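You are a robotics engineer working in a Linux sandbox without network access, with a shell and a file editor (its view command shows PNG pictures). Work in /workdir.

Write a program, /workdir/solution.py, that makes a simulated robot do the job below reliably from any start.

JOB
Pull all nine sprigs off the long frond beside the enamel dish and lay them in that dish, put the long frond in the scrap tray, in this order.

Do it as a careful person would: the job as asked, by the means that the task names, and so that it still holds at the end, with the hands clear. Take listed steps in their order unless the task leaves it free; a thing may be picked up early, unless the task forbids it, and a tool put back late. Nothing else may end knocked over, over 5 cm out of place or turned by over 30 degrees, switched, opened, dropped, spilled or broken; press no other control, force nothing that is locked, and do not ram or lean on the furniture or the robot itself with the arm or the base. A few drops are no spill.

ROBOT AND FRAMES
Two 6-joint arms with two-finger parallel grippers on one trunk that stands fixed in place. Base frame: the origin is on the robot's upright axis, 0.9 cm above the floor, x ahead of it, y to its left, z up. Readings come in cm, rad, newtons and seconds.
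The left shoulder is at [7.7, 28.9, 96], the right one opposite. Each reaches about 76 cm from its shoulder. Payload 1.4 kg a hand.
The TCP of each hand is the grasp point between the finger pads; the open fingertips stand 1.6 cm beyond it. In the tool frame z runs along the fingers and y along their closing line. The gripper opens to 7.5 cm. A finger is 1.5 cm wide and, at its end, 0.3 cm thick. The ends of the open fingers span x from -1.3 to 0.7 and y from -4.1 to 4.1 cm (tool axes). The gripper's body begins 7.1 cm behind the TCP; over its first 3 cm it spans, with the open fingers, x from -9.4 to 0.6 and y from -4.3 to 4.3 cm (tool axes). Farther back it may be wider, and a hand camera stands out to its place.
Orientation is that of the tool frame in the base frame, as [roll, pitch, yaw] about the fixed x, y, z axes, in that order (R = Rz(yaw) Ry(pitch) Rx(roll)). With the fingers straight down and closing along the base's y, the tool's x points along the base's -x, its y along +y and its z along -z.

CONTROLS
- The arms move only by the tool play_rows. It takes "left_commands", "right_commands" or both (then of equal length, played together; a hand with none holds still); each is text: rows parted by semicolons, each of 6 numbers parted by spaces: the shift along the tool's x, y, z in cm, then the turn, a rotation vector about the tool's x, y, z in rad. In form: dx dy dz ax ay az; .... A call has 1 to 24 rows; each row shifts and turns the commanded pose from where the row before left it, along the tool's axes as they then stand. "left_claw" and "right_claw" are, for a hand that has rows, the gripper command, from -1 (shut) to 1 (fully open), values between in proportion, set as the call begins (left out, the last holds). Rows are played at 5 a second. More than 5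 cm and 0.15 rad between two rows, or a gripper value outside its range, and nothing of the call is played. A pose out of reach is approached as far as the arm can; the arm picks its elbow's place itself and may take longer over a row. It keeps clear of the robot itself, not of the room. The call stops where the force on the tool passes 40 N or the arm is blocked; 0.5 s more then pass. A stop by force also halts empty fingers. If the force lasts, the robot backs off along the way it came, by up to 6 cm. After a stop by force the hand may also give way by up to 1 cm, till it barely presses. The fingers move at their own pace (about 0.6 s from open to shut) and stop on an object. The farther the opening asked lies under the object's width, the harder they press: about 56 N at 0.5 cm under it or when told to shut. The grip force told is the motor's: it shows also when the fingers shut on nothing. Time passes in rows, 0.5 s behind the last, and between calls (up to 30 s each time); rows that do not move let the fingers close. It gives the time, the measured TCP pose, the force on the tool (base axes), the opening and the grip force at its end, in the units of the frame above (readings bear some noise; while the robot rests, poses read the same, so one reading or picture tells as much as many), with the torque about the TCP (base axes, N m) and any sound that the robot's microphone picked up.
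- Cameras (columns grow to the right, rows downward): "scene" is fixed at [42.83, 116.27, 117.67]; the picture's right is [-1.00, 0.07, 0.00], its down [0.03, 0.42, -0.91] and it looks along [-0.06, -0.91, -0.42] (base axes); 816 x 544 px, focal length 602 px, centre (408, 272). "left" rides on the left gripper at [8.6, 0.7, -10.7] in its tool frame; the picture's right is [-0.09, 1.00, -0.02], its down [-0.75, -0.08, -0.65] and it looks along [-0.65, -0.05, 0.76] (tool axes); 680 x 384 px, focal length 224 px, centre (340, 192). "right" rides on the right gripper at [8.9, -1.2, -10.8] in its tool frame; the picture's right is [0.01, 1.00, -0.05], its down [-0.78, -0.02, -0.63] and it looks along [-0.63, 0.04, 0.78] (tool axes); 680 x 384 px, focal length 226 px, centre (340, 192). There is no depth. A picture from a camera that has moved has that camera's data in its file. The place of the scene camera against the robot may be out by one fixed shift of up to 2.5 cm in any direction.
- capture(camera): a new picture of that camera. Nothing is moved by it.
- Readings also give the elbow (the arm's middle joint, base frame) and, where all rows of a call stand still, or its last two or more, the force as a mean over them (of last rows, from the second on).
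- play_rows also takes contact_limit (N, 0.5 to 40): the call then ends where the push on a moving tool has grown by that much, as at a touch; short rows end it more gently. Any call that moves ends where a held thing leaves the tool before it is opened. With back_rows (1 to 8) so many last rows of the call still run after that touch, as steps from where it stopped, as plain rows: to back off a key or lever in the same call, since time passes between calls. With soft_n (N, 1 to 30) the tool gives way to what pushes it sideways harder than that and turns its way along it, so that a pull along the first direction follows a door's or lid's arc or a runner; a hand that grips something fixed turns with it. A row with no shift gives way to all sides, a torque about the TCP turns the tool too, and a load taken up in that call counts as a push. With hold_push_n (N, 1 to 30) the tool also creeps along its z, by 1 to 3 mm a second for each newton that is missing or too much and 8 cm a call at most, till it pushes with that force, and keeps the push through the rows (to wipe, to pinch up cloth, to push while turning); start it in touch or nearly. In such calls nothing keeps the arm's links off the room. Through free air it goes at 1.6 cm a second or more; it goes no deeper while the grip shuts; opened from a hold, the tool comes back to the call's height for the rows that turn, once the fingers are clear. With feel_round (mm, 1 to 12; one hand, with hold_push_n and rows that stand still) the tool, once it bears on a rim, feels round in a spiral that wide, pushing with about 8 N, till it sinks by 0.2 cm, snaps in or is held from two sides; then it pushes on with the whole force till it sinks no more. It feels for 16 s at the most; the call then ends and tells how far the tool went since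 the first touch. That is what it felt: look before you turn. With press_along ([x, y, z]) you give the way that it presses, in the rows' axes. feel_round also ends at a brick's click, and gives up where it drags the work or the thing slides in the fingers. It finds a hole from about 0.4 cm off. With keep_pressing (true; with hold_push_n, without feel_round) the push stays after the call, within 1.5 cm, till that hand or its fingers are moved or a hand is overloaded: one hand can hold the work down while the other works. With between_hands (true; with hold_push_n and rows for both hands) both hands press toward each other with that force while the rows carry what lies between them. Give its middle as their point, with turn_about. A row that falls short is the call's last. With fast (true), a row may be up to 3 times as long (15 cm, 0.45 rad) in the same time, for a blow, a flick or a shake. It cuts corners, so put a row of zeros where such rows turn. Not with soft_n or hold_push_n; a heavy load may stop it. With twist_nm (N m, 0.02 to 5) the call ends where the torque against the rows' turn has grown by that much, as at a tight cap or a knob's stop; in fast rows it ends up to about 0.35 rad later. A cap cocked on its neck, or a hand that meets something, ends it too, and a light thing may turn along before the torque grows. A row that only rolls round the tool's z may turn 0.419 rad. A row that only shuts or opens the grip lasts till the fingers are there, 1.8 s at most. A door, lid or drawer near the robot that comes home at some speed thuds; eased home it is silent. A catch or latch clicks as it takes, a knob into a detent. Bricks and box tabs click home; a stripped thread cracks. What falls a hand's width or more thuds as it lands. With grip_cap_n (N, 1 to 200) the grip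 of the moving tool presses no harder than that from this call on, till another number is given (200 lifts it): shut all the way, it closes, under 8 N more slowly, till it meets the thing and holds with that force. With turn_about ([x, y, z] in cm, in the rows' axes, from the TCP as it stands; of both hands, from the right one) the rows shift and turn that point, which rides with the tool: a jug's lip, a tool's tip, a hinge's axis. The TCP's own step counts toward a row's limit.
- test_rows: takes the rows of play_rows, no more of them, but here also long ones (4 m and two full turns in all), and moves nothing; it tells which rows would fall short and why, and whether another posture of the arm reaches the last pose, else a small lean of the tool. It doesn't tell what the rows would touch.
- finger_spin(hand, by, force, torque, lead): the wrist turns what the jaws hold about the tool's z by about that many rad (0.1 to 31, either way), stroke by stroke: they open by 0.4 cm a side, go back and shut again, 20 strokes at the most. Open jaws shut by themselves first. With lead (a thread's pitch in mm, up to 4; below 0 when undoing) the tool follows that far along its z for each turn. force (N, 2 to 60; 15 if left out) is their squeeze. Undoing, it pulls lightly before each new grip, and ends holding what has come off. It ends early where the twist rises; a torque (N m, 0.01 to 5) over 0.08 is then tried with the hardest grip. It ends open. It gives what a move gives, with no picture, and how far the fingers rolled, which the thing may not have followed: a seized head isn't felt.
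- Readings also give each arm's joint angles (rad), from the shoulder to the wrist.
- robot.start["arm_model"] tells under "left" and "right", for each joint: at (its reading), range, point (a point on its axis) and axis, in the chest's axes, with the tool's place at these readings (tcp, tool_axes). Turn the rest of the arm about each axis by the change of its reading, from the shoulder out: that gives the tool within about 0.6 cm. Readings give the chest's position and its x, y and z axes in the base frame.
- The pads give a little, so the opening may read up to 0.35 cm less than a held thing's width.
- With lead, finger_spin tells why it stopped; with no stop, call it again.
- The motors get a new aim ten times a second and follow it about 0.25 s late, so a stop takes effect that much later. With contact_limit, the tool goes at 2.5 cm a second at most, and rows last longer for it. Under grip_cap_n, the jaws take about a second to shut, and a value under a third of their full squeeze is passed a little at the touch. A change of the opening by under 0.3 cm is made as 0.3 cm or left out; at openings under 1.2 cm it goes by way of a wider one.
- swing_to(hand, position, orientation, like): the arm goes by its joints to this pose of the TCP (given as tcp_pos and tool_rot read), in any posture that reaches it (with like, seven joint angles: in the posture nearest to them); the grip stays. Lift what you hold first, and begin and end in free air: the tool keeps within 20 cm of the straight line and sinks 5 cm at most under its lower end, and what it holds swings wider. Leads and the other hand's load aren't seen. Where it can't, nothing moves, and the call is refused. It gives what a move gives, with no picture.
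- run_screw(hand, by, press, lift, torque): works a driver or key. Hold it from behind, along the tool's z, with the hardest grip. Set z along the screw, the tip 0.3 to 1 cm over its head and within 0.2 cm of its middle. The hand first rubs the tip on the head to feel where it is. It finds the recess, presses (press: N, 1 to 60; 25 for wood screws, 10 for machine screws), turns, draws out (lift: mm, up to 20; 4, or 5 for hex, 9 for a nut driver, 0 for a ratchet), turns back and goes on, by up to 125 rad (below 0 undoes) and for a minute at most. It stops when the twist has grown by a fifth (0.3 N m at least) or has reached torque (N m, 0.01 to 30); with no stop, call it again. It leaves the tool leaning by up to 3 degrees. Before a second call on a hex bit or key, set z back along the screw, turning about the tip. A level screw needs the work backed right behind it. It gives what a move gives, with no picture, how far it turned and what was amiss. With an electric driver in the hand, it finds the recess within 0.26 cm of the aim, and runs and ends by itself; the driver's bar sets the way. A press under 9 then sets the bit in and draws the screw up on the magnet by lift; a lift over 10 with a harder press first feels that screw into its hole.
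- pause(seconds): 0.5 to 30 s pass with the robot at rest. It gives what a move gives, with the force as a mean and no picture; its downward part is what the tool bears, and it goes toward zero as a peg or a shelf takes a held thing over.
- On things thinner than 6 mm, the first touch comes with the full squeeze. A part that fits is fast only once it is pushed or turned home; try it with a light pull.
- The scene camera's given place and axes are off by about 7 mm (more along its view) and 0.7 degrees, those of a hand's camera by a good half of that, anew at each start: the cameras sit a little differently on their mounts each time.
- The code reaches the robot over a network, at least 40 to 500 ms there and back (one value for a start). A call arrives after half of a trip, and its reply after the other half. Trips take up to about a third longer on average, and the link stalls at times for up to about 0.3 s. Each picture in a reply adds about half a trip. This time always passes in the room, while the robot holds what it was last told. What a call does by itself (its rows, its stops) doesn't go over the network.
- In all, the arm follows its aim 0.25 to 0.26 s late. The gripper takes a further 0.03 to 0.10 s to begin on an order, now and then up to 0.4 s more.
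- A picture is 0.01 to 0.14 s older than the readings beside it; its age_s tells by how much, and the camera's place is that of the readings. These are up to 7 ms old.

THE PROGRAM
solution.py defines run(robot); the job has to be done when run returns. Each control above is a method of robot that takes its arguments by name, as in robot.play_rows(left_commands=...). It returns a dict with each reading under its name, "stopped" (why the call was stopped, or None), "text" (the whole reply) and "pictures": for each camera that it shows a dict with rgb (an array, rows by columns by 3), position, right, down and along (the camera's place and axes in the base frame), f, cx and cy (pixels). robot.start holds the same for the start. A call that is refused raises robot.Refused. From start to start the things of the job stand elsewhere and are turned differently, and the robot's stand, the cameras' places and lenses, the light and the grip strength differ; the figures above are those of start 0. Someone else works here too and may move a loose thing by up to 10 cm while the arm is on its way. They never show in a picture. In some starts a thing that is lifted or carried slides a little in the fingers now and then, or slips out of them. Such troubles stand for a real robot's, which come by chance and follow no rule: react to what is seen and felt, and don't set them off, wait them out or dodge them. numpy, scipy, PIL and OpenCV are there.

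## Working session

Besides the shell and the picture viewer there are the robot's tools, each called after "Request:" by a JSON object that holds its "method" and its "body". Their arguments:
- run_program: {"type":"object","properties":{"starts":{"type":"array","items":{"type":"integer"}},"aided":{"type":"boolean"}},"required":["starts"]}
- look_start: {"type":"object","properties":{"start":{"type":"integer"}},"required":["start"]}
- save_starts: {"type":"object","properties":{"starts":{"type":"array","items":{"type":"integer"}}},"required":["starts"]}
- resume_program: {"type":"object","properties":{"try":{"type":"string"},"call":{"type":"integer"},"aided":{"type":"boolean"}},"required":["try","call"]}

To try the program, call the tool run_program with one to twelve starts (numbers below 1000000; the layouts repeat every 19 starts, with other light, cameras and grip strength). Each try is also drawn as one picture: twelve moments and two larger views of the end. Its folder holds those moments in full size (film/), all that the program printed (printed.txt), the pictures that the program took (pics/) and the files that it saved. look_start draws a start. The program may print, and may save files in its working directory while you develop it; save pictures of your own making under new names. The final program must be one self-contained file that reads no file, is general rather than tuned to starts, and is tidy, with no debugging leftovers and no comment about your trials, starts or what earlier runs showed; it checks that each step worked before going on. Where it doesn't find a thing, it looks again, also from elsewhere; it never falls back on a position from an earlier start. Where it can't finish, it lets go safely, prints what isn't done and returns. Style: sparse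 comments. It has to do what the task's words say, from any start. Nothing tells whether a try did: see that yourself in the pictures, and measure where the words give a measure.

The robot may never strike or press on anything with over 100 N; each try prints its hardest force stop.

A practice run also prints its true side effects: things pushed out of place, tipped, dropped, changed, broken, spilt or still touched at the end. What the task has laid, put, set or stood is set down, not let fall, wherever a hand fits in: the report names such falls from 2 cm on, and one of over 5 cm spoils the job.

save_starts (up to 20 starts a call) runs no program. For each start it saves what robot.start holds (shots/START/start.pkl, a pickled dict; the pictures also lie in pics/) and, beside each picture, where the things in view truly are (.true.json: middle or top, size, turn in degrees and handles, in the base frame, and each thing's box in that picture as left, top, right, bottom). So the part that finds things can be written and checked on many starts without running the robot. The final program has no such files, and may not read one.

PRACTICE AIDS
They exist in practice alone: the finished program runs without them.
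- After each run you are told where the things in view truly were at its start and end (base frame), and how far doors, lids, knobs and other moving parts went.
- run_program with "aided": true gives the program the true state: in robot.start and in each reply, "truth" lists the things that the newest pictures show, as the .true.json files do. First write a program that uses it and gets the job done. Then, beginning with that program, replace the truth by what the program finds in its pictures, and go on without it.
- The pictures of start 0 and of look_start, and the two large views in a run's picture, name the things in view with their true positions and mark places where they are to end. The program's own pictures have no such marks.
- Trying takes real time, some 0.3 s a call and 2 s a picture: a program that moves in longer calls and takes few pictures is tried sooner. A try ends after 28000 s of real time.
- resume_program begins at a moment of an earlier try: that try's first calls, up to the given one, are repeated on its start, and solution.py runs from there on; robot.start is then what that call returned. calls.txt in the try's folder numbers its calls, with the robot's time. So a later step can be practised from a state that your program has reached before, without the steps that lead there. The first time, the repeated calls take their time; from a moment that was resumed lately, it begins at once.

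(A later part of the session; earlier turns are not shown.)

```bash
cd /workdir && cat parts/p6*.py
```

```text
# ---------------------------------------------------------------- the job

SPRIG_GRIP, FIRST_STEM_GRIP, STEM_GRIP = 5, 7, 45
# How far the frond may be from its expected pose: along, across, up; roll, pitch, yaw.
SLIGHT_DOUBT = (0.8, 0.8, 0.5, 0.05, 0.03, 0.04)
WIDE_DOUBT = (2.0, 2.0, 2.0, 0.15, 0.1, 0.1)


class Job:
    def __init__(self, robot):
        self.left, self.right = Arm(robot, "left"), Arm(robot, "right")
        self.dish, self.tray = Dish(), Tray()
        self.frond = self.rest = None
        self.holder = self.placing = None
        self.attached = list(range(len(SPRIG_ROOTS)))
        self.scrapped = False

    @property
    def bench(self):
        return self.dish.pose.p[2]

    @property
    def frond_pose(self):
        """While a hand holds the frond, its placing is kept in that hand's frame."""
        return self.holder.pose @ self.placing if self.holder else self.placing

    def set_frond(self, pose, holder):
        self.holder, self.placing = holder, holder.pose.inverse @ pose if holder else pose

    def attempt(self, step, tries):
        """Run a step until it works; the last setback is passed on."""
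        for remaining in reversed(range(tries)):
            try:
                return step()
            except Setback as setback:
                note("SETBACK", setback)  #dbg
                self.back_off()
                if not remaining:
                    raise

    def back_off(self):
        for arm in (self.left, self.right):
            if arm is not self.holder and self.dish.pose and arm.pose.p[2] < self.bench + 12:
                arm.shift((self.bench + 14 - arm.pose.p[2]) * UP)

    # ---- finding things

    def find_dish(self):
        arm, heights = self.left, (71, 73, 75, 77, 79)
        pose = self.dish.find(arm.look(), heights)
        for y in (10, 35, -10):
            pose = pose or self.dish.find(arm.look_at([45, y, 75], 0, 36), heights)
        if pose is None:
            raise Setback("the dish wasn't found")
        views = arm.calibrate([arm.look_at(pose.p, yaw, height) for yaw, height in ((-0.7, 26), (0, 30), (0.5, 26))])
        poses = [self.dish.find(view, heights) for view in views]
        if None in poses:
            raise Setback("the dish wasn't seen from every side")
        skew, self.dish.pose, agreed = wrist_skew(views, poses)
        if not agreed:
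            raise Setback("the sightings of the dish don't agree")
        arm.skew = arm.skew + skew
        note("dish", truth_error(self.dish.pose, name="enamel dish"))  #dbg

    def find_tray(self):
        for beyond in (41, 52, 30):
            self.tray.pose = self.tray.find(self.left.look_at(self.dish.pose.p + [0, beyond, 0], 0, 33), [self.bench])
            if self.tray.pose and self.tray.follow(self.left.look_at(self.tray.pose.p, self.tray.pose.yaw - np.pi / 2, 30)):
                note("tray", truth_error(self.tray.pose, name="scrap tray"))  #dbg
                return
        raise Setback("the scrap tray wasn't found")

    def learn_frond(self):
        arm, rough = self.right, None
        for beyond in (40, 52, 30):
            view = None if rough else arm.look_at(self.dish.pose.p - [0, beyond, 0], 0, 32)
            rough = rough or spot_frond(view, self.bench, self.attached)
        rough = rough and spot_frond(arm.look_at(rough([18, 0, 0]), rough.yaw - 1.0, 28), self.bench, self.attached)
        if rough is None:
            raise Setback("the frond wasn't found")
        stations = ((0, (5, 16, 26, 36)), (-np.pi / 2, (31, 13)), (-np.pi, (35, 25, 15, 4)))
        views = [arm.look_at(rough([along, 0, 0]), rough.yaw + turn, 20, 0.4)
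                 for turn, places in stations for along in places]
        self.frond = Frond(arm.calibrate(views), rough)
        arm.skew = arm.skew + self.frond.skew
        self.set_frond(self.frond.pose, None)
        self.rest = Pose.level(self.frond.pose.p + CARRY_HEIGHT * UP, self.frond.pose.yaw)
        note("learnt", truth_error(self.frond.pose))  #dbg

    def sight_frond(self, views, doubt=SLIGHT_DOUBT):
        doubt = np.array(doubt)
        if not self.attached:
            doubt[[3] if len(views) > 1 else [2, 3, 4]] *= 0.05
        for view in views:
            self.dish.mark_clutter(view)
        about = self.placing.inverse(FINGERTIP) if self.holder else np.array([STEM_LENGTH / 3, 0, 0])
        pose, likeness = self.frond.track(views, self.frond_pose, self.attached, about, doubt)
        note("    sight", likeness, "x", self.frond.last[0][:3], np.degrees(self.frond.last[0][3:]).round(1), truth_error(pose), "tilt", np.degrees(pose.R[2, :2]).round(1))  #dbg
        if likeness < 0.6:
            raise Setback("the frond isn't where it was expected")
        self.set_frond(pose, self.holder)

    def range_stem(self, arm, doubt):
        """A bare stem shows its height only in two pictures, taken side by side."""
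        over, across = arm.aim, unit(np.cross(UP, self.frond_pose.R[:, 0]))
        arm.move(over.shifted(7 * across * np.sign(across @ (arm.chain.base - over.p))))
        beside = arm.look()
        arm.move(over)
        self.sight_frond([beside, arm.look()], doubt)

    def survey(self):
        """Look over the dish and the held frond from above."""
        view = self.left.look_at(self.dish.pose([-12, 0, 0]), self.dish.pose.yaw - 1.9, 30, 0.42)
        self.dish.follow(view)
        self.sight_frond([view])
        note("   leafiness", np.array([self.frond.leafiness(view, self.frond_pose, i) for i in range(9)]))  #dbg

    # ---- handling the frond

    def line_up(self, arm, grasp, above, within):
        """Bring the hand to a height over a grasp on the frond, by its own camera."""
        arm.settle((self.frond_pose @ grasp.tool).shifted(above * UP))
        for _ in range(5):
            self.sight_frond([arm.look()])
            goal = (self.frond_pose @ grasp.tool).shifted(above * UP)
            miss = goal.inverse(arm.pose(FINGERTIP)) - FINGERTIP
            note("   line_up", above, miss, np.degrees(rotvec(goal.R.T @ arm.pose.R)).round(1))  #dbg
            if abs(miss[1]) < within and np.linalg.norm(miss) < 2.5 * within:
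                return
            arm.settle(goal)
        raise Setback(f"the {arm.side} hand didn't come into line")

    def pick_up_frond(self):
        arm, pose = self.right, self.frond_pose
        grasps = [stem_grasp(along, -np.pi, lean, side_lean, 0, lean + 2 * abs(side_lean) + 20 * side_lean ** 2 + 0.3 * along)
                  for along in (2.1, 3.0) for lean in np.arange(-0.55, 0.61, 0.05)
                  for side_lean in np.arange(-0.28, 0.29, 0.04)]
        grasps = [grasp for grasp in grasps if arm.slack(pose @ grasp.tool) > 0.04]
        if not grasps:
            raise Setback("the frond's butt is out of reach")
        grasp = min(grasps, key=lambda grasp: grasp.cost)
        note("pick", grasp.tips, grasp.tool.R[:, 2])  #dbg
        arm.move((pose @ grasp.tool).shifted(5 * UP))
        arm.open(grasp.opening)
        self.line_up(arm, grasp, 3.0, 0.4)
        self.line_up(arm, grasp, 0.4, 0.15)
        touched = arm.touch_down((self.frond_pose @ grasp.tool).p[2] - 0.6)
        note("   touched", touched, self.frond_pose.inverse(arm.pose(FINGERTIP)) - grasp.tips)  #dbg
        pose = self.frond_pose
        width = arm.grip(FIRST_STEM_GRIP)
        note("   width", width)  #dbg
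        self.set_frond(pose, arm)
        arm.move(arm.aim.turned(-0.03 * pose.R[:, 1], arm.aim(FINGERTIP)).shifted(1.5 * UP), 3)
        arm.grip(STEM_GRIP)
        arm.shift((CARRY_HEIGHT - 1.2) * UP)
        self.check_hold()
        self.sight_frond([arm.look()])

    def check_hold(self):
        if self.holder.grip(STEM_GRIP) < 0.15:
            raise Setback("the frond isn't in the hand")

    def carry_frond(self, pose):
        """Level the frond at the new height where it is, then take it there."""
        now = self.frond_pose
        self.holder.settle(Pose.level(lifted(now.p[:2], pose.p[2]), now.yaw) @ self.placing.inverse, within=0.3, tries=2)
        self.holder.settle(pose @ self.placing.inverse, 9, within=0.25)

    def meet(self, arm, plan):
        _, pose, grasp = plan
        note("MEET", arm.side, self.attached[-1:], "cost", plan[0], grasp.cost, "at", self.dish.pose.inverse(pose(grasp.tips)), np.degrees(pose.yaw), "tips", grasp.tips, np.degrees(hand_yaw(grasp.tool)), grasp.tool.R[2, 2], "w", grasp.width, grasp.opening)  #dbg
        self.carry_frond(pose)
        arm.open(grasp.opening)
        arm.move((self.frond_pose @ grasp.tool).shifted(5 * UP))
        if not self.attached:
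            self.range_stem(arm, WIDE_DOUBT)
        self.line_up(arm, grasp, 3.0, 0.25)
        self.line_up(arm, grasp, 0.0, 0.15)

    def hand_over(self, taker, grasps):
        giver = self.holder
        plan = plan_meeting(giver, self.placing, taker, grasps, self.dish, self.rest)
        if plan is None:
            raise Setback("the hands can't meet on the stem")
        self.meet(taker, plan)
        pose = self.frond_pose
        if not 0.15 < taker.grip(FIRST_STEM_GRIP) < 1.0:
            taker.open(3)
            raise Setback(f"the {taker.side} hand missed the stem")
        note("   width", taker.opening)  #dbg
        taker.grip(STEM_GRIP)
        giver.open(4)
        self.set_frond(pose, taker)
        giver.shift(-4 * giver.pose.R[:, 2])
        giver.shift(8 * unit((giver.pose.p - taker.pose.p) * [1, 1, 0]) + 5 * UP, 12)

    def take_better_hold(self, holds):
        """The left hand holds the stripped end while the right takes the butt anew."""
        bare = self.frond.outline(self.attached)[int(STEM_LENGTH / 0.2):, 0].max() + 4.5
        self.hand_over(self.left, [stem_grasp(bare, -np.pi, lean, side_lean, 0.8, abs(lean - 0.3) + abs(side_lean))
                                   for lean in (0.3, 0.5) for side_lean in (0, 0.25)])
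        self.hand_over(self.right, holds)

    # ---- sprigs

    def pluck(self):
        arm, sprig = self.left, self.attached[-1]
        self.check_hold()
        self.survey()
        hull = self.frond.hulls[sprig]
        grasps = edge_grasps(hull, self.frond.leaves[sprig].mean(0)[:2], self.frond.outline(self.attached[:-1]))
        plan = plan_meeting(self.holder, self.placing, arm, grasps, self.dish, self.rest)
        if sprig < 4 and (plan is None or plan[0] - plan[2].cost > 7):
            hold = stem_grasp(1.8, -np.pi, -0.7, 0.15, 0.8, 0)
            better = plan_meeting(self.holder, hold.tool.inverse, arm, grasps, self.dish, self.rest)
            note("REGRIP?", plan and plan[0], better and better[0])  #dbg
            if better and (plan is None or better[0] < plan[0] - 3):
                return self.take_better_hold([hold])
        if plan is None:
            raise Setback("the hands can't meet at the next sprig")
        self.meet(arm, plan)
        width = arm.grip(SPRIG_GRIP)
        away = self.frond_pose.R @ unit([1, 0.5 * np.sign(SPRIG_MIDDLES[sprig, 1]), 0])
        arm.shift(3 * away, 3)
        arm.shift(3 * UP)
        note("   width", width, arm.opening)  #dbg
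        self.attached.remove(sprig)
        if arm.opening > 1:
            self.lay(arm, plan[2], hull)

    def lay(self, arm, grasp, hull):
        place = plan_laying(arm, grasp, hull, self.dish)
        if place is None:
            raise Setback("no place in the dish is within reach")
        note("  LAY", place(grasp.tips), np.degrees(hand_yaw(self.dish.pose @ place @ grasp.tool)), place.R[2, 2])  #dbg
        tool = self.dish.pose @ place @ grasp.tool
        frond = self.placing(self.frond.outline(self.attached))
        for hold in hand_path(self.holder.pose, self.rest @ self.placing.inverse, 12):
            apart = np.linalg.norm((hold(frond) - tool(FINGERTIP))[:, :2], axis=1).min()
            others = hold(np.vstack([frond, HandShape(1).points]))
            if apart > 7.5 and min(HandShape(grasp.opening).distance(tool.shifted(rise * UP), others) for rise in (0, 4, 8)) > 4:
                break
        self.holder.move(hold, 9)
        arm.move(Pose(lifted(tool.p[:2], arm.aim.p[2]), tool.R), 10)
        arm.settle(tool.shifted(3.2 * UP))
        self.dish.follow(arm.look())
        tool = self.dish.pose @ place @ grasp.tool
        arm.settle(tool.shifted(2.8 * UP))
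        arm.settle(tool, tries=2)
        self.dish.contents.append((self.dish.pose.inverse @ arm.pose @ grasp.tool.inverse)(lifted(hull))[:, :2])
        note("   release", arm.pose.p - tool.p, arm.opening)  #dbg
        arm.open(arm.opening + 1.2)
        arm.shift(8 * UP, 8)

    # ---- the stem

    def scrap_stem(self):
        arm = self.left
        if self.holder is not arm:
            grasps = [stem_grasp(along, 0, lean, side_lean, 0.8, 2 * abs(lean) + 2 * abs(side_lean) + 0.2 * along)
                      for along in (19, 22, 25) for lean in (-0.2, 0, 0.2, 0.4) for side_lean in (-0.4, -0.2, 0)]
            self.hand_over(arm, [grasp for grasp in grasps if plan_scrapping(arm, grasp.tool, self.tray)])
        place = plan_scrapping(arm, self.placing.inverse, self.tray)
        if place is None:
            raise Setback("the scrap tray is out of reach")
        hand = place @ self.placing.inverse
        arm.shift(4 * UP)
        arm.move((self.tray.pose @ hand).shifted(8 * UP - 14 * heading(hand_yaw(self.tray.pose @ hand))), 12)
        ok = self.tray.follow(arm.look())
        note("tray", ok, truth_error(self.tray.pose, name="scrap tray"), "stem", truth_error(self.frond_pose))  #dbg
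        self.check_hold()
        tool = self.tray.pose @ hand
        arm.settle(tool.shifted(5 * UP))
        arm.settle(tool.shifted(0.8 * UP), tries=2)
        arm.touch_down(tool.p[2] - 1.0)
        note("stem", truth_error(self.frond_pose))  #dbg
        self.set_frond(self.frond_pose, None)
        arm.open(2.0)
        arm.shift(-10 * arm.pose.R[:, 2], 8)
        view = arm.look_at(self.tray.pose.p, self.tray.pose.yaw - np.pi / 2, 28)
        self.tray.follow(view)
        seen = spot_frond(view, self.bench, [])
        note("in tray", seen and self.tray.pose.inverse(seen([[0, 0, 0], [STEM_LENGTH, 0, 0]])).ravel())  #dbg
        self.scrapped = True

    def work(self):
        self.attempt(self.find_dish, 3)
        self.attempt(self.find_tray, 2)
        self.attempt(self.learn_frond, 3)
        self.pick_up_frond()
        while self.attached:
            self.attempt(self.pluck, 2)
        self.attempt(self.scrap_stem, 2)


def run(robot):
    job = Job(robot)
    STATE["job"] = job  #dbg
    try:
        job.work()
    except Setback as setback:
        note("FAILED", setback)  #dbg
        print("Not done:", setback)
```

```bash
cd /workdir && cat parts/p3*.py parts/p4*.py
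```

```text
# ---------------------------------------------------------------- camera calibration, dish and tray

def fingertip_shift(views):
    """How far the camera sits from its stated mount, judged by the wide-open fingertips."""
    view, per_cm = views[0], 40
    light = np.max([v.light for v in views], 0)
    tips, rays = [], []
    for side in (-1, 1):
        tip = np.array([0.5, side * (view.opening / 2 + 0.13), FINGERTIP[2]])
        grid = tip + plane_grid((-3, 3), (-4, 3), per_cm)[..., [2, 0, 1]]
        patch = np.exp(np.nan_to_num(view.sample(light, view.tool(grid)), nan=1.0))
        across, along, _ = np.moveaxis(plane_grid((-1, 1), (-1.4, 0.5), per_cm), -1, 0)
        wedge = (along < 0) & (np.abs(across - 0.1 * side * along) < 0.15 - 0.25 * along)
        fit = cv2.matchTemplate(np.minimum(patch, 2.2), -blur(wedge, 3), cv2.TM_CCOEFF_NORMED)
        _, score, _, (left, top) = cv2.minMaxLoc(fit)
        window = np.s_[top:top + wedge.shape[0], left:left + wedge.shape[1]]
        level = (np.median(patch[window][wedge]) + np.median(patch[window][along > 0.2])) / 2
        parts, _ = ndimage.label(patch[window] < level)
        finger = grid[window][parts == np.bincount(parts[wedge], minlength=2)[1:].argmax() + 1]
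        if score < 0.7 or len(finger) == 0:
            return None
        end = finger[finger[:, 2] > finger[:, 2].max() - 0.15]
        tips.append(tip)
        rays.append(np.r_[end[:, :2].mean(0), end[:, 2].max()])
    camera = view.tool.inverse(view.camera.p)
    across = [np.eye(3) - np.outer(ray, ray) for ray in unit(rays - camera)]
    return np.linalg.solve(sum(across), sum(a @ tip for a, tip in zip(across, tips))) - camera


def best_placement(image, grid, template, yaws):
    """Slide and turn template(xy), which is centred on the origin, over an image of a plane grid."""
    step = grid[0, 1, 0] - grid[0, 0, 0]
    half = int(26 / step)
    patch = np.dstack(np.meshgrid(*[step * np.arange(-half, half + 1)] * 2))
    padded = cv2.copyMakeBorder(np.float32(np.nan_to_num(image)), *[half] * 4, cv2.BORDER_CONSTANT)
    best = (-np.inf, None, 0.0)
    for yaw in yaws:
        weights = np.float32(template(patch @ rot(yaw * UP)[:2, :2]))
        _, score, _, (column, row) = cv2.minMaxLoc(cv2.matchTemplate(padded, weights, cv2.TM_CCORR))
        if score > best[0]:
            best = (score, grid[row, column], yaw)
    return best[0], Pose.level(*best[1:])


class Vessel:
    """A shallow rounded box; its frame lies under its middle, with x along its length."""

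    half = corner = height = pose = None
    floor = 0.4

    def edge_distance(self, xy):
        beyond = np.abs(xy[..., :2]) - self.half + self.corner
        return np.linalg.norm(np.maximum(beyond, 0), axis=-1) + np.minimum(beyond.max(-1), 0) - self.corner

    def outline(self):
        points, normals = [], []
        for quarter in range(4):
            out, along = heading(quarter * np.pi / 2), heading((quarter + 1) * np.pi / 2)
            inner = lifted(self.half - self.corner)
            first, last = (out - along) * inner, (out + along) * inner
            line = np.linspace(first, last, int(np.linalg.norm(last - first) / 0.6))
            bend = [heading((quarter + part) * np.pi / 2) for part in (0.25, 0.5, 0.75)]
            points += list(line) + [last] * len(bend)
            normals += [out] * len(line) + bend
        return np.array(points) + self.corner * np.array(normals) + self.height * UP, np.array(normals)

    def find(self, view, heights, x_range=(15, 80), y_range=(-35, 100)):
        """Search a stretch of the bench at the given heights; None if the vessel isn't seen."""
        found = []
        for z in heights:
            grid = plane_grid(x_range, y_range, 2, z)
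            found.append(best_placement(self.evidence(view, grid), grid, self.template,
                                        np.radians(np.arange(10, 171, 4))))
        fits = (self.fit(view, pose, tilt=0.05, lift=3.0) for _, pose in sorted(found, key=lambda item: -item[0]))
        return next((pose for pose in fits if pose), None)

    def follow(self, view):
        """Bring the known pose up to date from a picture; False if the vessel isn't seen."""
        seen = self.fit(view, self.pose) or self.find(view, [self.pose.p[2]])
        if seen is None or abs(seen.p[2] - self.pose.p[2]) > 1.5:
            note("   vessel not seen", type(self).__name__, getattr(self, "last", [])[:3])  #dbg
            return False
        seen = seen.turned(np.cross(seen.R[:, 2], UP), view.tool.p)
        self.pose = Pose.level(seen.p, seen.yaw)
        return True

    def fit(self, view, pose, tilt=0.02, lift=0.7):
        """Draw a pose onto the vessel's edge in a picture; None if too little of the edge agrees."""
        points, normals = self.outline()
        spread = np.array([3.0, 3.0, lift, tilt, tilt, 0.1])

        def moved(x):
            return pose.turned(x[3:] * spread[3:], view.tool.p).shifted(x[:3] * spread[:3])

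        x = np.zeros(6)
        for search in (2.6, 1.4, 0.7):
            now = moved(x)
            offsets = np.arange(-search, search, 0.04)
            response = self.edge_response(view, now(points[:, None] + offsets[:, None] * normals[:, None]))
            in_view = np.isfinite(response[:, np.abs(offsets) < 0.5]).all(1)
            response = np.nan_to_num(response)
            seen = in_view & (response.max(1) > 1)
            if seen.sum() < 30:
                return None
            near_peak = np.abs(offsets - offsets[response.argmax(1), None]) < 0.4
            weight = np.maximum(response - response.max(1, keepdims=True) / 2, 1e-9) * near_peak
            edge = view.pixels(now(points + (weight @ offsets / weight.sum(1))[:, None] * normals))[seen]
            along = view.pixels(now(points + 0.1 * np.cross(UP, normals))) - view.pixels(now(points))
            across = unit(along[:, ::-1] * [1, -1])[seen]

            def misses(x):
                return dot(view.pixels(moved(x)(points[seen])) - edge, across)

            x = least_squares(lambda x: np.r_[softened(misses(x), 2.5 * search) / 1.5, x], x).x
        agree = np.abs(misses(x)) < 2.0
        sides = np.abs(normals[seen][agree]).sum(0)[:2]
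        self.last = (agree.sum(), in_view.sum(), np.abs(misses(x))[agree].mean().round(2), edge[agree])  #dbg
        return moved(x) if agree.sum() > 0.78 * in_view.sum() and sides.min() > 7 else None


class Dish(Vessel):
    """Known by its blue rim."""

    half, corner, height = np.array([14.35, 9.85]), 2.4, 2.9

    def __init__(self):
        self.contents = []

    def room(self, points):
        """Distance from points in the dish's frame to the nearest of the outlines that lie in it."""
        per_cm, reach = 5, 40
        free = np.ones((2 * reach * per_cm,) * 2, np.uint8)
        for corners in self.contents:
            cv2.fillConvexPoly(free, np.int32(np.round((corners + reach) * per_cm)), 0)
        cells = np.clip(np.round((points[..., :2] + reach) * per_cm).astype(int), 0, len(free) - 1)
        return np.minimum(cv2.distanceTransform(free, cv2.DIST_L2, 5) / per_cm, reach)[cells[..., 1], cells[..., 0]]

    def mark_clutter(self, view):
        for corners in self.contents:
            block = np.vstack([lifted(corners, self.floor), lifted(corners, self.floor + SPRIG_HEIGHT)])
            pixels = np.clip(view.pixels(self.pose(block)), -5000, 5000)
            cv2.fillConvexPoly(view.clutter, np.int32(convex(pixels)), 1)
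        view.clutter = cv2.dilate(view.clutter, disc(4))

    def rim(self, view):
        ridge = cv2.morphologyEx(view.blue, cv2.MORPH_TOPHAT, disc(9))
        return view.unhidden(np.minimum(ridge / 0.1, (view.blue + 0.2) / 0.1), 3)

    def evidence(self, view, grid):
        bold = cv2.dilate(np.uint8(self.rim(view) > 1.8), disc(1))
        return blur(np.nan_to_num(view.sample(bold, grid + self.height * UP)), 1.5)

    def template(self, xy):
        distance = np.abs(self.edge_distance(xy))
        return (distance < 0.6) - 0.2 * ((distance > 2) & (distance < 4))

    def edge_response(self, view, lines):
        return view.sample(self.rim(view), lines)


class Tray(Vessel):
    """Known by its dark shape on the bench."""

    half, corner, height = np.array([19.0, 6.0]), 1.8, 3.5

    def darkness(self, view):
        dark = np.clip((0.85 - view.light) / 0.4, 0, 1) * np.clip((view.blue + 0.17) / 0.1, 0, 1)
        return np.where(view.hand_outline() > 0, np.nan, dark * np.clip((0.2 - view.green) / 0.1, 0, 1))

    def evidence(self, view, grid):
        return view.sample(self.darkness(view), grid + self.height / 2 * UP) - 0.5

    def template(self, xy):
        distance = self.edge_distance(xy)
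        return (distance < 0) - 1.2 * ((distance > 1.5) & (distance < 4.5))

    def edge_response(self, view, lines):
        dark = view.sample(self.darkness(view), lines)
        return -50 * ndimage.gaussian_filter1d(dark, 3, axis=1, order=1, mode="nearest")


def wrist_skew(views, poses):
    """The turn about the wrist's axes that brings sightings of one thing level and together."""
    def misses(x):
        out = [x[:3] / 0.08]
        for view, pose in zip(views, poses):
            pose = pose.turned(x[:3] @ view.wrist_axes, view.tool.p)
            out += [(pose.p - x[3:6]) / 0.3, rotvec(pose.R @ rot(-x[6] * UP)) / 0.012]
        return np.concatenate(out)

    x = least_squares(misses, np.r_[0, 0, 0, poses[-1].p, poses[-1].yaw]).x
    note("   skew", np.degrees(x[:3]), "misses", np.abs(misses(x)).max())  #dbg
    return x[:3], Pose.level(x[3:6], x[6]), np.abs(misses(x)).max() < 4


# ---------------------------------------------------------------- the frond's shape and pose

STEM_LENGTH, STEM_RADIUS, SPRIG_HEIGHT = 33.0, 0.3, 1.8
# Frond frame: from under the butt, x along the stem. Roughly where each sprig joins and has its middle.
SPRIG_ROOTS = np.outer([7.0, 7.0, 14.4, 14.4, 21.9, 21.9, 28.8, 28.8, STEM_LENGTH], [1, 0])
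SPRIG_MIDDLES = np.array([[9.5, -5], [9, 5], [17, -4.5], [16.5, 5], [24.5, -4], [25, 4],
                          [32, -3.5], [32, 3], [38, 0]])
POINTS_PER_CM = 14


def sprig_distances(xy):
    along = unit(SPRIG_MIDDLES - SPRIG_ROOTS)
    offset = xy[..., None, :] - SPRIG_MIDDLES
    return np.linalg.norm(offset - np.clip(dot(offset, along), -1, 1)[..., None] * along, axis=-1)


def spot_frond(view, height, sprigs):
    """Rough pose of a frond with the given sprigs that lies at about that height, or None."""
    middle = np.array([20.0, 0, SPRIG_HEIGHT / 3])

    def contrast(inner, outer):
        return inner / max(inner.sum(), 1) - 1.5 * outer / max(outer.sum(), 1)

    def template(xy):
        xy = xy + middle[:2]
        sprig = sprig_distances(xy)[..., sprigs].min(-1, initial=99)
        stem = np.hypot(xy[..., 0] - np.clip(xy[..., 0], 0, STEM_LENGTH), xy[..., 1])
        return np.dstack([contrast(sprig < 1.9, (sprig > 2.9) & (sprig < 6)), contrast(stem < 0.6, (stem > 1) & (stem < 2))])

    x, y = view.camera.p[:2]
    grid = plane_grid((x - 25, x + 40), (y - 45, y + 45), 2.5, height + middle[2])
    evidence = view.sample(blur(np.dstack([view.leaf, view.stalk]), 1), grid)
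    score, pose = best_placement(evidence, grid, template, np.radians(np.arange(-180, 180, 3)))
    note("   spot", score, pose.p, np.degrees(pose.yaw))  #dbg
    return pose @ Pose(-middle) if score > (0.35 if sprigs else 0.13) else None


def follow_features(views, grid):
    """Pixels of the same spots in several views, matched on a plane grid; nan where not seen."""
    textures, leaves, masks = [], [], []
    for view in views:
        light = view.sample(view.unhidden(view.light, 2), grid)
        good = np.isfinite(light) & (unit(view.camera.p - grid)[..., 2] > 0.55)
        light = np.where(np.isfinite(light), light, np.nanmedian(light))
        light -= blur(light, 6)
        textures.append(np.uint8(np.clip(128 + 45 * light / np.sqrt(blur(light ** 2, 8) + 1e-3), 0, 255)))
        leaves.append(blur(np.nan_to_num(view.sample(view.leaf, grid)) * good, 3))
        masks.append(cv2.erode(np.uint8(good), disc(7)))
    flow = dict(winSize=(13, 13), maxLevel=2, flags=cv2.OPTFLOW_USE_INITIAL_FLOW)
    steps = np.array([grid[0, 1], grid[1, 0]]) - grid[0, 0]
    tracks = []
    for texture, leaf, mask in zip(textures, leaves, masks):
        spots = cv2.goodFeaturesToTrack(texture, 160, 0.05, 8, mask=mask, blockSize=7)
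        if spots is None:
            continue
        spots, seen = spots[:, 0], []
        for view, other, other_leaf, other_mask in zip(views, textures, leaves, masks):
            shift = np.float32(cv2.minMaxLoc(cv2.matchTemplate(np.pad(other_leaf, 30), leaf, cv2.TM_CCORR))[3]) - 30
            there, found, error = cv2.calcOpticalFlowPyrLK(texture, other, spots, spots + shift, **flow)
            back = cv2.calcOpticalFlowPyrLK(other, texture, there, there - shift, **flow)[0]
            good = (found[:, 0] > 0) & (error[:, 0] < 22) & (np.linalg.norm(back - spots, axis=1) < 0.5)
            good &= ndimage.map_coordinates(other_mask, there.T[::-1], order=0) > 0
            seen.append(np.where(good[:, None], view.pixels(grid[0, 0] + there @ steps), np.nan))
        tracks += [track for track in np.stack(seen, 1) if np.isfinite(track[:, 0]).sum() >= 3]
    if len(tracks) < 100:
        raise Setback("the pictures of the frond don't match")
    return np.array(tracks)


def adjust_cameras(views, stated, tracks, x):
    """Bundle adjustment that keeps the cameras near their stated poses; gives the well-fixed points."""
    seen = np.isfinite(tracks[..., 0])

    def triangulate(x):
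        for view, camera, own in zip(views, stated, x[3:].reshape(-1, 6)):
            turn = 0.07 * x[:3] @ view.wrist_axes + 0.012 * own[:3]
            view.camera = camera.turned(turn, view.tool.p).shifted(0.3 * own[3:])
        rays = np.stack([view.rays(np.nan_to_num(tracks[:, i])) for i, view in enumerate(views)], 1)
        across = (np.eye(3) - rays[..., None] * rays[..., None, :]) * seen[..., None, None]
        centres = np.einsum("tvij,vj->ti", across, [view.camera.p for view in views])
        points = np.linalg.solve(across.sum(1), centres[..., None])[..., 0]
        return points, np.nan_to_num(np.stack([view.pixels(points) for view in views], 1) - tracks)

    def misses(x, tolerance):
        errors = triangulate(x)[1]
        errors = errors / np.sqrt(1 + (errors ** 2).sum((1, 2), keepdims=True) / tolerance ** 2)
        return np.r_[errors[seen].ravel() / 0.4, x]

    for tolerance in (15, 4, 1.1):
        x = least_squares(misses, x, args=(tolerance,), max_nfev=6).x
    points, errors = triangulate(x)
    return x, points[np.abs(errors).max((1, 2)) < 0.6]


def consensus(views, images, grid):
    """What most views see at the points of a grid, and how much they disagree."""
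    samples = np.array([view.sample(image, grid) for view, image in zip(views, images)])
    steepness = np.float32([unit(view.camera.p - grid)[..., 2] for view in views])
    weights = trust = steepness ** 4 * np.isfinite(samples[..., 0]) + 1e-6
    samples = np.nan_to_num(samples)
    for _ in range(3):
        mean = (samples * trust[..., None]).sum(0) / trust.sum(0)[..., None]
        apart = ((samples - mean) ** 2).sum(-1)
        trust = weights / (apart + 0.02)
    return mean, (weights * apart / (apart + 0.04)).sum(0) / weights.sum(0)


class Frond:
    """The leaves of each sprig as points in the frond's frame, learnt from views of it on the bench."""

    def __init__(self, views, rough):
        stated = [view.camera for view in views]
        x = np.zeros(3 + 6 * len(views))
        for _ in range(2):
            tracks = follow_features(views, rough(plane_grid((-5, 45), (-13, 13), 10, 0.5)))
            x, points = adjust_cameras(views, stated, tracks, x)
        note("   BA", len(tracks), len(points), np.degrees(0.07 * x[:3]), np.abs(x[3:]).max())  #dbg
        self.skew = 0.07 * x[:3]
        bench = self.bench_plane(views, points, rough)
        images = [np.dstack([view.unhidden(2 * view.green, 2), view.light]) for view in views]
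        whole = bench(plane_grid((-3, 43), (-11, 11), 4))
        for view, image in zip(views, images):
            image -= np.nanmedian(view.sample(image, whole)[view.sample(view.unhidden(view.leaf), whole) < 0.1], 0)
        self.pose = self.stem_line(views, images, bench)
        self.sweep(views, images)

    @staticmethod
    def bench_plane(views, points, rough):
        leafy = np.nanmedian([view.sample(cv2.dilate(view.leaf, disc(4)), points[None])[0] for view in views], 0)
        local = rough.inverse(points[leafy < 0.2]) - [20, 0, 0]
        if len(local) < 10:
            raise Setback("the bench under the frond wasn't made out")

        def misses(k):
            return np.r_[softened((local[:, 2] - local[:, :2] @ k[:2] - k[2]) / 0.1, 1.5), k[:2] / 0.02]

        plane = least_squares(misses, [0, 0, np.median(local[:, 2])]).x
        note("   plane", np.degrees(plane[:2]), plane[2], len(local), np.median(np.abs(misses(plane))))  #dbg
        return rough @ Pose().turned([plane[1], -plane[0], 0], np.array([20, 0, 0])).shifted(plane[2] * UP)

    @staticmethod
    def stem_line(views, images, bench):
        grid = plane_grid((-6, 30), (-3, 3), 20, STEM_RADIUS)
        colour = consensus(views, images, bench(grid))[0]
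        pale_green = np.clip(colour[..., 0], 0, 0.3) * np.clip(2 + colour[..., 1] / 0.25, 0, 1)
        ridge = blur(pale_green, 2)
        ridge -= (np.roll(ridge, 10, 0) + np.roll(ridge, -10, 0)) / 2
        along, columns = grid[0, :, 0], np.arange(grid.shape[1])
        lines = np.array([np.linspace(*ends, len(along)).round().astype(int)
                          for ends in itertools.product(range(len(grid)), repeat=2)])
        rows = lines[ridge[lines, columns].sum(1).argmax()]
        profile = ridge[rows, columns][along < 6]
        end = np.cumsum(profile - np.median(profile[-50:]) / 2).argmin()
        butt, ahead = grid[rows[end], end], grid[rows[-1], -1] - grid[rows[0], 0]
        note("   stem", butt, ridge[rows, columns].mean(), np.median(profile[-50:]))  #dbg
        return bench @ Pose.level(butt - STEM_RADIUS * UP, np.arctan2(ahead[1], ahead[0]))

    def sweep(self, views, images):
        """Give each spot of the frond the height at which the views agree best on its colour."""
        grid = plane_grid((3, 43), (-11, 11), POINTS_PER_CM)
        least = np.full(grid.shape[:2], np.inf)
        green = np.zeros_like(least)
        for height in np.arange(0, 2.4, 0.12):
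            colour, discord = consensus(views, images, self.pose(lifted(grid[..., :2], height)))
            discord = blur(discord, POINTS_PER_CM / 4) + blur(discord, 1) / 4
            better = discord < least
            least[better], green[better], grid[better, 2] = discord[better], colour[better, 0], height
        on_stem = (np.abs(grid[..., 1]) < 0.45) & (grid[..., 0] < STEM_LENGTH)
        leafy = np.uint8(green > np.where(on_stem, 0.8, 0.55) * np.percentile(green, 95))
        leafy = cv2.morphologyEx(leafy, cv2.MORPH_OPEN, disc(2)) > 0
        self.debug = grid, green, leafy  #dbg
        points, patch = grid[leafy], ndimage.label(leafy)[0][leafy]
        distance = sprig_distances(points[:, :2])
        votes = np.zeros((patch.max() + 1, len(SPRIG_ROOTS)))
        np.add.at(votes, (patch, distance.argmin(1)), 1)
        owner = np.where(votes[patch] > 0.25 * votes[patch].max(1, keepdims=True), distance, np.inf).argmin(1)
        self.leaves = [points[(owner == i) & (distance[:, i] < 4.3)] for i in range(len(SPRIG_ROOTS))]
        if min(len(leaves) for leaves in self.leaves) < 3 * POINTS_PER_CM ** 2:
            raise Setback("not every sprig was seen")
        self.hulls = [convex(np.vstack([leaves[:, :2], root])) for leaves, root in zip(self.leaves, SPRIG_ROOTS)]

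    def cloud(self, sprigs):
        """Points on the stem and the given sprigs, the area that each stands for, and which are leaf."""
        along, around = np.meshgrid(np.arange(0, STEM_LENGTH, 0.1), np.linspace(0, 2 * np.pi, 12, endpoint=False))
        radius = STEM_RADIUS * (1 - 0.55 * along / STEM_LENGTH)
        stem = np.dstack([along, radius * np.cos(around), STEM_RADIUS + radius * np.sin(around)]).reshape(-1, 3)
        points = np.vstack([stem] + [self.leaves[i] for i in sprigs])
        areas = np.full(len(points), POINTS_PER_CM ** -2.0)
        areas[:len(stem)] = 0.2 * radius.ravel() / len(around)
        return points, areas, np.arange(len(points)) >= len(stem)

    def outline(self, sprigs):
        stem = np.outer(np.arange(0, STEM_LENGTH, 0.2), [1, 0, 0])
        return np.vstack([stem] + [polygon_points(self.hulls[i]) for i in sprigs])

    def track(self, views, pose, sprigs, about, spread):
        """Refine a pose until the drawn frond covers the pictured one; also tells how well it does.

        spread is the doubt about the pose: shifts along and turns about the frond's axes at a point.
        """
        cloud = self.cloud(sprigs)
        x, spread = np.zeros(6), np.array(spread, float)
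        for softness in np.geomspace(1.3, 0.1, 16):
            now = pose @ Pose().turned(x[3:], about).shifted(x[:3])
            stiffness, pull, likeness = np.diag(spread ** -2), -x / spread ** 2, []
            for view in views:
                where, slope, drawn, seen, share = compare(view, now, *cloud, softness)
                change = -np.c_[slope, np.cross(where - about, slope)]
                weight = 80 * share / ((0.25 * drawn.max(initial=0.01)) ** 2 + (seen - drawn) ** 2)
                stiffness = stiffness + change.T * weight @ change
                pull = pull + change.T * weight @ (seen - drawn)
                likeness.append(share @ (drawn * seen) / np.sqrt((share @ drawn ** 2) * (share @ seen ** 2) + 1e-4))
            x += np.linalg.solve(stiffness, pull)
        self.last = x, np.sqrt(np.diag(np.linalg.inv(stiffness)))  #dbg
        return pose @ Pose().turned(x[3:], about).shifted(x[:3]), min(likeness)

    def leafiness(self, view, pose, sprig):
        """How leafy a sprig's place looks; nan if most of it is out of sight."""
        seen = view.sample(view.unhidden(view.leaf), pose(self.leaves[sprig])[None])
        return np.nanmean(seen) if np.isfinite(seen).mean() > 0.4 else np.nan


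def polygon_points(corners, step=0.1):
    sides = [np.linspace(a, b, int(np.linalg.norm(b - a) / step) + 1, endpoint=False)
             for a, b in zip(corners, np.roll(corners, -1, 0))]
    return lifted(np.vstack(sides))


def compare(view, pose, points, areas, is_leaf, softness):
    """Draw a cloud as the view would show it, and blur drawing and picture by softness (cm).

    For pixels near the drawing: their place and the drawing's slope in the cloud's frame,
    both values, and the share that each should have in a fit.
    """
    image, tones = (view.leaf, np.where(is_leaf, 1, 0.35)) if is_leaf.any() else (view.stalk, np.ones(len(points)))
    camera = pose.inverse @ view.camera
    depth = camera.inverse(points)[:, 2]
    pixels = np.round(view.pixels(pose(points))).astype(int)
    inside = (pixels >= 0).all(1) & (pixels < image.shape[::-1]).all(1) & (depth > 3)
    if not inside.any():
        return np.zeros((0, 3)), np.zeros((0, 3)), np.zeros(0), np.zeros(0), np.zeros(0)
    covers = areas * (view.f / depth) ** 2 * np.where(is_leaf, np.abs(camera.p - points)[:, 2] / depth + 0.1, 1)
    cover, toned, deep = (
        blur(np.bincount(pixels[inside] @ [1, image.shape[1]], (covers * value)[inside], image.size)
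             .reshape(image.shape), 0.7) for value in (1, tones, depth))
    drawn = toned / np.maximum(cover, 1)
    clear = np.isfinite(view.unhidden(image, 2)) & (view.clutter == 0)
    sigma = np.clip(softness * view.f / np.percentile(depth[inside], 20), 1, 20)
    every = np.s_[::int(sigma), ::int(sigma)]
    slope = blur(np.dstack(np.gradient(drawn)[::-1]) * clear[..., None], sigma)[every]
    drawn, seen, cover, deep = np.moveaxis(
        blur(np.dstack([drawn, np.where(clear, image, drawn), cover, deep]), sigma)[every], -1, 0)
    near = (cover > 0.01 * cover.max()) & clear[every]
    rays = (np.argwhere(near)[:, ::-1] * int(sigma) - view.centre) / view.f
    local = lifted(rays, 1.0) * (deep[near] / cover[near])[:, None]
    slope = np.c_[slope[near], -dot(slope[near], rays)] * view.f / local[:, 2:]
    share = np.linalg.norm(local, axis=1) ** -2
    return camera(local), slope @ camera.R.T, drawn[near], seen[near], share / (share.sum() + 1e-3)
```

```bash
cd /workdir && cat dev/build.py dev/wrap.py dev/env.py dev/hdr.py dev/see.py dev/t7.py dev/e7.py; ls runs; grep -v -e line_up -e leafiness -e 'sight 0.[89]' runs/011_start7/notes.txt
```

```text
import sys, glob, re
mode = sys.argv[1] if len(sys.argv) > 1 else 'dev'
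src = "".join(open(f).read().rstrip('\n') + "\n\n\n" for f in sorted(glob.glob('/workdir/parts/p*.py'))).rstrip('\n') + "\n"
if mode == 'final':
    src = "".join(l for l in src.splitlines(True) if not l.rstrip().endswith('#dbg'))
else:
    for f in sys.argv[2:]: src += "\n" + open(f).read()
    src += open('/workdir/dev/wrap.py').read()
compile(src, 'solution.py', 'exec')
open('/workdir/solution.py', 'w').write(src)
print(len(src.splitlines()), 'lines')

# ---- dev wrapper
import pickle, time, traceback
np.set_printoptions(linewidth=200, suppress=True, precision=2)
LOG = []; NOTES = []; TRUTH = {}; STATE = {}
def note(*a):
    t = next((r['t'] for r in LOG[::-1] if 't' in r), 0)
    NOTES.append(f"[{len(LOG) - 1} {t:.0f}s] " + " ".join(str(np.round(x, 2) if isinstance(x, (float, np.floating)) else x) for x in a))
    if STATE.get('echo'): print(NOTES[-1])
def keep(r):
    for p in (r.get('pictures') or {}).values(): p['index'] = len(LOG)
    for t in r.get('truth') or []:
        if 'top' in t and 'centre' not in t: t = {**t, 'centre': list(np.array(t['top']) + [0, 0, 1.35]), 'tilt': 0}
        TRUTH[t['name'] if t['name'] != 'leafy sprig' else tuple(t['size'][:2])] = t
    LOG.append({k: ({c: {a: (b if a != 'rgb' or STATE.get('offline') else cv2.imencode('.png', np.asarray(b), [cv2.IMWRITE_PNG_COMPRESSION, 1])[1]) for a, b in p.items()} for c, p in v.items()} if k == 'pictures' else v) for k, v in r.items()})
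def truth_error(pose, at=(0, 0, 0), name='long frond'):
    if name not in TRUTH: return ''
    f = TRUTH[name]; a = np.radians(f['yaw'])
    mid = {'long frond': [16.5, 0, .3], 'enamel dish': [0, 0, 1.5], 'scrap tray': [0, 0, 1.75]}[name]
    return f"ERR {pose(mid) - f['centre']} yaw {np.degrees(wrap(2 * (pose.yaw - a)) / 2):.1f} truetilt {f['tilt']}"
class Logged:
    def __init__(s, robot):
        s.robot = robot; s.start = robot.start; s.Refused = robot.Refused; keep(robot.start)
    def __getattr__(s, name):
        def call(**kw):
            r = getattr(s.robot, name)(**kw); keep({**r, 'call': (name, kw)}); return r
        return call
SIGHTS = []
def flat(p): return (p.p, p.R)
if 'Frond' in globals():
    _track = Frond.track
    def track(self, views, pose, sprigs, about, spread):
        out = _track(self, views, pose, sprigs, about, spread)
        STATE['model'] = (self.leaves, self.hulls, self.debug)
        SIGHTS.append(dict(call=len(LOG) - 1, views=[(v.picture['index'], flat(v.camera), flat(v.tool), v.opening, np.packbits(v.clutter)) for v in views],
                           pose=flat(pose), sprigs=list(sprigs), about=about, spread=spread, out=flat(out[0]), likeness=out[1]))
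        return out
    Frond.track = track
_run = run
def run(robot):
    t0 = time.process_time()
    try: _run(Logged(robot))
    except BaseException: note(traceback.format_exc()); print(traceback.format_exc()[-600:])
    finally:
        note('cpu', time.process_time() - t0)
        if True:
            pickle.dump(LOG, open('log.pkl', 'wb')); pickle.dump((STATE.get('model'), SIGHTS), open('sights.pkl', 'wb')); open('notes.txt', 'w').write("\n".join(NOTES) + "\n")
import glob
for f in sorted(glob.glob('/workdir/parts/p*.py')): exec(compile(open(f).read(), f, 'exec'))
exec(open('/workdir/dev/hdr.py').read())
import pickle, time, warnings, glob, json, sys
np.set_printoptions(linewidth=200, suppress=True, precision=2)
def note(*a): print(*[np.round(x, 2) if isinstance(x, (float, np.floating)) else x for x in a])
def load(path):
    L = pickle.load(open(path + '/log.pkl', 'rb')); cur = {}; out = []
    for r in L:
        cur = {**cur, **r}; out.append(cur)
    return out
def things(r, name): return [x for x in r['truth'] if x['name'] == name]
def true_frond(r):
    f = things(r, 'long frond')[0]; a = np.radians(f['yaw'])
    return Pose.level(np.array(f['centre']) - 16.5*heading(a) - .3*UP, a)
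class Fake:
    def __init__(s, start): s.start = start
def view_of(arm, r):
    arm.read({**r, 'text': ''}); return arm.view(r['pictures'][arm.side])
def u8(x, lo, hi):
    return cv2.cvtColor(np.uint8(np.clip((np.nan_to_num(np.float32(x), nan=lo) - lo) / (hi - lo), 0, 1) * 255), cv2.COLOR_GRAY2BGR)
def sheet(ims, cols, path='v/a.png', scale=1):
    h = max(i.shape[0] for i in ims); w = max(i.shape[1] for i in ims)
    ims = [np.pad(i, ((0, h - i.shape[0]), (0, w - i.shape[1]), (0, 0))) for i in ims]
    while len(ims) % cols: ims.append(ims[0] * 0)
    o = np.vstack([np.hstack(ims[i:i + cols]) for i in range(0, len(ims), cols)])
    cv2.imwrite(path, cv2.resize(o, None, fx=scale, fy=scale, interpolation=cv2.INTER_AREA if scale < 1 else cv2.INTER_CUBIC))
def load2(path):
    L = pickle.load(open(path + '/log.pkl', 'rb'))
    return L
def with_pics(path, i, r):
    r = dict(r); r['pictures'] = {c: {**p, 'rgb': cv2.imdecode(p['rgb'], 1)} for c, p in (r.get('pictures') or {}).items()}
    return r
class Done(BaseException): pass
class Replay:
    class Refused(Exception): pass
    def __init__(s, path, upto=10**9):
        s.path = path; s.L = load2(path); s.i = 0; s.start = with_pics(path, 0, s.L[0]); s.upto = min(upto, len(s.L) - 1)
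    def __getattr__(s, name):
        def call(**kw):
            if s.i >= s.upto: raise Done()
            s.i += 1
            assert s.L[s.i]['call'][0] == name, ('replay diverged', s.i)
            return with_pics(s.path, s.i, s.L[s.i])
        return call
def load_sights(path):
    L = load2(path); model, S = pickle.load(open(path + '/sights.pkl', 'rb'))
    F = Frond.__new__(Frond); F.leaves, F.hulls, F.debug = model
    def views(s):
        out = []
        for i, cam, tool, opening, clutter in s['views']:
            pic = list(with_pics(path, i, L[i])['pictures'].values())[0]
            v = View(pic, Pose(*cam), Pose(*tool), opening, np.eye(3)); v.clutter = np.unpackbits(clutter).reshape(v.leaf.shape); out.append(v)
        return out
    return L, F, {s['call']: s for s in S}, views
def overlay(v, F, pose, sprigs, color=(0, 0, 255), k=2):
    im = cv2.resize(v.rgb[..., ::-1], None, fx=k, fy=k, interpolation=cv2.INTER_CUBIC)
    m = np.zeros(im.shape[:2], np.uint8); P = pose(F.cloud(sprigs)[0]); px = np.round((v.pixels(P) + .5) * k - .5).astype(int)
    ok = (px >= 0).all(1) & (px < m.shape[::-1]).all(1); m[px[ok, 1], px[ok, 0]] = 1
    m = cv2.morphologyEx(m, cv2.MORPH_CLOSE, np.ones((2 * k + 1,) * 2))
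    im[cv2.dilate(m, disc(1)) > m] = color
    return im
exec(open('/workdir/dev/env.py').read())
L,F,S,views=load_sights(sys.argv[1]);ims=[]
for c in sys.argv[2:]:
    if c=='m':
        grid,green,leafy=F.debug
        im=np.where(leafy[...,None],cv2.applyColorMap(np.uint8(grid[...,2]/2.4*255),cv2.COLORMAP_JET),u8(green,-.1,.6))
        for h in F.hulls: cv2.polylines(im,[np.int32((h-grid[0,0,:2])*14)],True,(255,255,255))
        ims.append(cv2.resize(im[::-1],(1360,748)));continue
    c=int(c)
    if c in S:
        for v in views(S[c]): ims.append(overlay(v,F,Pose(*S[c]['out']),S[c]['sprigs']))
    else: ims.append(cv2.resize(list(with_pics('',c,L[c])['pictures'].values())[0]['rgb'][...,::-1],(1360,768)))
    cv2.putText(ims[-1],str(c),(10,40),0,1.2,(255,0,255),2)
sheet([i if c=='m' or 'm' in sys.argv else i[:600] for i in ims],min(2,len(ims)),scale=.58 if len(ims)>1 else .9)
exec(open('/workdir/dev/env.py').read())
L,F,S,views=load_sights(sys.argv[1]);rng=np.random.default_rng(0)
for c,s in S.items():
    if len(sys.argv)>2 and str(c) not in sys.argv[2:]: continue
    V=views(s);t0=time.time();o=[]
    f=[t for r in L[:c+1] for t in r.get('truth') or [] if t['name']=='long frond'][-1]
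    for k in range(3):
        pr=Pose(*s['pose'])
        if k: pr=pr@Pose().turned(rng.normal(size=3)*[.04,.015,.025],np.array([2,0,0])).shifted(rng.normal(size=3)*[.7,.7,.4])
        p,l=F.track(V,pr,s['sprigs'],s['about'],s['spread']);o.append(p.inverse(V[0].tool(FINGERTIP)))
        if not k: txt=f"{c} like {l:.2f} err {p([16.5,0,.3])-f['centre']} yaw {np.degrees(p.yaw)-f['yaw']:.1f} tilt {np.degrees(p.R[2,:2]).round(1)}"
    print(txt,'tips',o[0],'scatter',np.ptp(o,axis=0),round((time.time()-t0)/3,1))
def run(robot):
    R = Arm(robot, 'right')
    f = TRUTH['long frond']; a = np.radians(f['yaw']); P = Pose.level(np.array(f['centre']) - 16.5*heading(a) - .3*UP, a)
    caps = {40.5: 7, 44.0: 10, 43.8: 14, 47.1: 19, 38.1: 28, 45.4: 56}
    cap = caps[min(caps, key=lambda k: abs(k - f['centre'][0]))]
    def step(**kw):
        r = robot.play_rows(right_commands='0 0 0 0 0 0;0 0 0 0 0 0', **kw); R.read(r)
        return (round(r['t'], 1), r['right_gripper_width'], r['right_gripper_force'])
    tool = P @ hand_at([36.6, 0.2, 0.3], 0, 0.25)
    R.move(tool.shifted(5*UP)); R.settle(tool.shifted(4*UP), tries=2)
    slow = {7: 1, 10: 1.5, 14: 2, 19: 1, 28: 3, 56: 1}[cap]
    R.settle(tool, tries=2)
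    o = [step()]
    for k in range(12):
        o.append(step(right_claw=-1, grip_cap_n=slow))
        if k and abs(o[-1][1] - o[-2][1]) < .05: break
    note('slow', slow, o)
    note('cap', cap, [step(right_claw=-1, grip_cap_n=c) for c in (min(cap, 5), cap*.75, cap, cap)])
    R.open(7.5); R.shift(5*UP)
002_start6
003_start7
005_start7
006_start7
007_start11
007_start13
007_start4
007_start5
007_start6
008_start1
008_start10
008_start14
008_start15
008_start16
008_start17
008_start2
008_start3
008_start8
008_start9
009_start0
009_start11
009_start13
009_start18
009_start4
010_start7
011_start7
012_start7
013_start1
013_start10
013_start16
013_start2
013_start3
013_start9
[7 7s]    camera shift left [-0.04 -0.27  0.02]
[7 7s]    skew [2.41 0.52 0.41] misses 0.57
[7 7s] dish ERR [ 0.03 -0.39  0.02] yaw -1.5 truetilt 0
[11 14s] tray ERR [-0.65  0.76 -0.02] yaw -1.1 truetilt 0
[13 17s]    spot 0.79 [ 45.17 -20.42  76.22] 102.0
[15 21s]    spot 0.69 [ 45.07 -19.71  76.22] 102.0
[35 46s]    camera shift right [ 0.11 -0.13 -0.05]
[35 46s]    BA 599 459 [0.88 0.72 1.27] 1.14
[35 46s]    plane [0.44 0.44] -0.15 162 0.22
[35 46s]    stem [-0.55  1.3   0.3 ] 0.19 0.25
[35 46s] learnt ERR [-0.21 -0.2  -0.15] yaw 0.4 truetilt 0
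[35 46s] pick [2.1  0.   0.68] [ 0.52  0.   -0.85]
[47 78s]    touched True [ 0.08 -0.03  0.03]
[49 81s]    width 0.5
[57 93s] MEET left [8] cost 1.58 1.35 at [-9.   3.   4.5] 93.37 tips [36.98  0.05 -0.1 ] 165.0 -0.97 w 4.49 6.89
[76 118s]      SHORT left [ 0.07 -1.81  0.16] 0.79
[77 120s]      HEARD left heard: pop
[77 120s]    width 3.66 3.66
[77 120s]   LAY [10.18  4.07  0.6 ] -54.71 1.0
[86 130s]    release [ 0.04  0.02 -0.04] 3.66
[91 136s] MEET left [7] cost 2.87 2.79 at [-9.   4.5  4.5] 87.37 tips [32.84  3.73 -0.1 ] -142.5 -0.97 w 4.23 6.63
[109 159s]      HEARD left heard: pop
[110 160s]    width 3.84 3.84
[110 160s]   LAY [ 9.38 -3.05  0.6 ] 17.7 1.0
[122 173s]    release [ 0.12 -0.08 -0.02] 3.84
[127 179s] MEET left [6] cost 3.01 2.97 at [-9.  -1.5  4.5] 93.37 tips [32.53 -4.56 -0.1 ] -52.5 -0.97 w 3.82 5.98
[145 203s]      HEARD left heard: pop
[146 204s]    width 2.76 2.76
[146 204s]   LAY [ 4.95 -0.72  0.6 ] 27.73 1.0
[159 217s]    release [-0.02  0.07  0.03] 2.76
[164 223s] MEET left [5] cost 1.55 1.4 at [-9.   4.5  4.5] 87.37 tips [24.62  3.01 -0.1 ] -105.0 -0.97 w 4.67 6.91
[180 243s]      HEARD left heard: pop
[181 245s]    width 3.96 3.96
[181 245s]   LAY [ 2.54 -5.29  0.83] -85.49 1.0
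[192 257s]    release [ 0.05 -0.04  0.01] 3.96
[197 264s] MEET left [4] cost 1.95 1.83 at [-9.   0.   4.5] 99.37 tips [25.14 -4.19 -0.1 ] -52.5 -0.97 w 4.51 6.38
[209 282s]      HEARD left heard: pop
[210 283s]    width 3.84 3.84
[210 283s]   LAY [-1.33  3.62  0.6 ] 37.73 1.0
[221 295s]    release [0.05 0.02 0.03] 3.84
[226 301s] MEET left [3] cost 1.72 1.25 at [-10.5   6.    4.5] 93.37 tips [16.94  4.1  -0.1 ] -112.5 -0.97 w 4.67 6.95
[242 324s]      SHORT left [ 0.82 -1.75  0.38] 1.01
[243 325s]      HEARD left heard: pop
[243 325s]    width 3.3 3.3
[243 325s]   LAY [-4.12 -2.47  0.6 ] -32.37 1.0
[253 337s]    release [-0.01  0.03 -0.05] 3.28
[258 342s] MEET left [2] cost 2.86 2.21 at [-10.5   3.    4.5] 111.37 tips [16.73 -3.46 -0.1 ] -75.0 -0.97 w 5.22 6.89
[274 365s]      SHORT left [-0.23 -1.88  0.07] 0.78
[275 366s]      HEARD left heard: pop
[275 366s]    width 4.16 4.16
[275 366s]   LAY [-8.54  4.92  0.6 ] 35.2 1.0
[283 377s]    release [-0.07 -0.02  0.03] 3.8
[288 383s] REGRIP? None None
[288 383s] SETBACK the hands can't meet at the next sprig
[291 386s] REGRIP? None None
[291 386s] SETBACK the hands can't meet at the next sprig
[291 386s] FAILED the hands can't meet at the next sprig
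[291 386s] cpu 58.25
```

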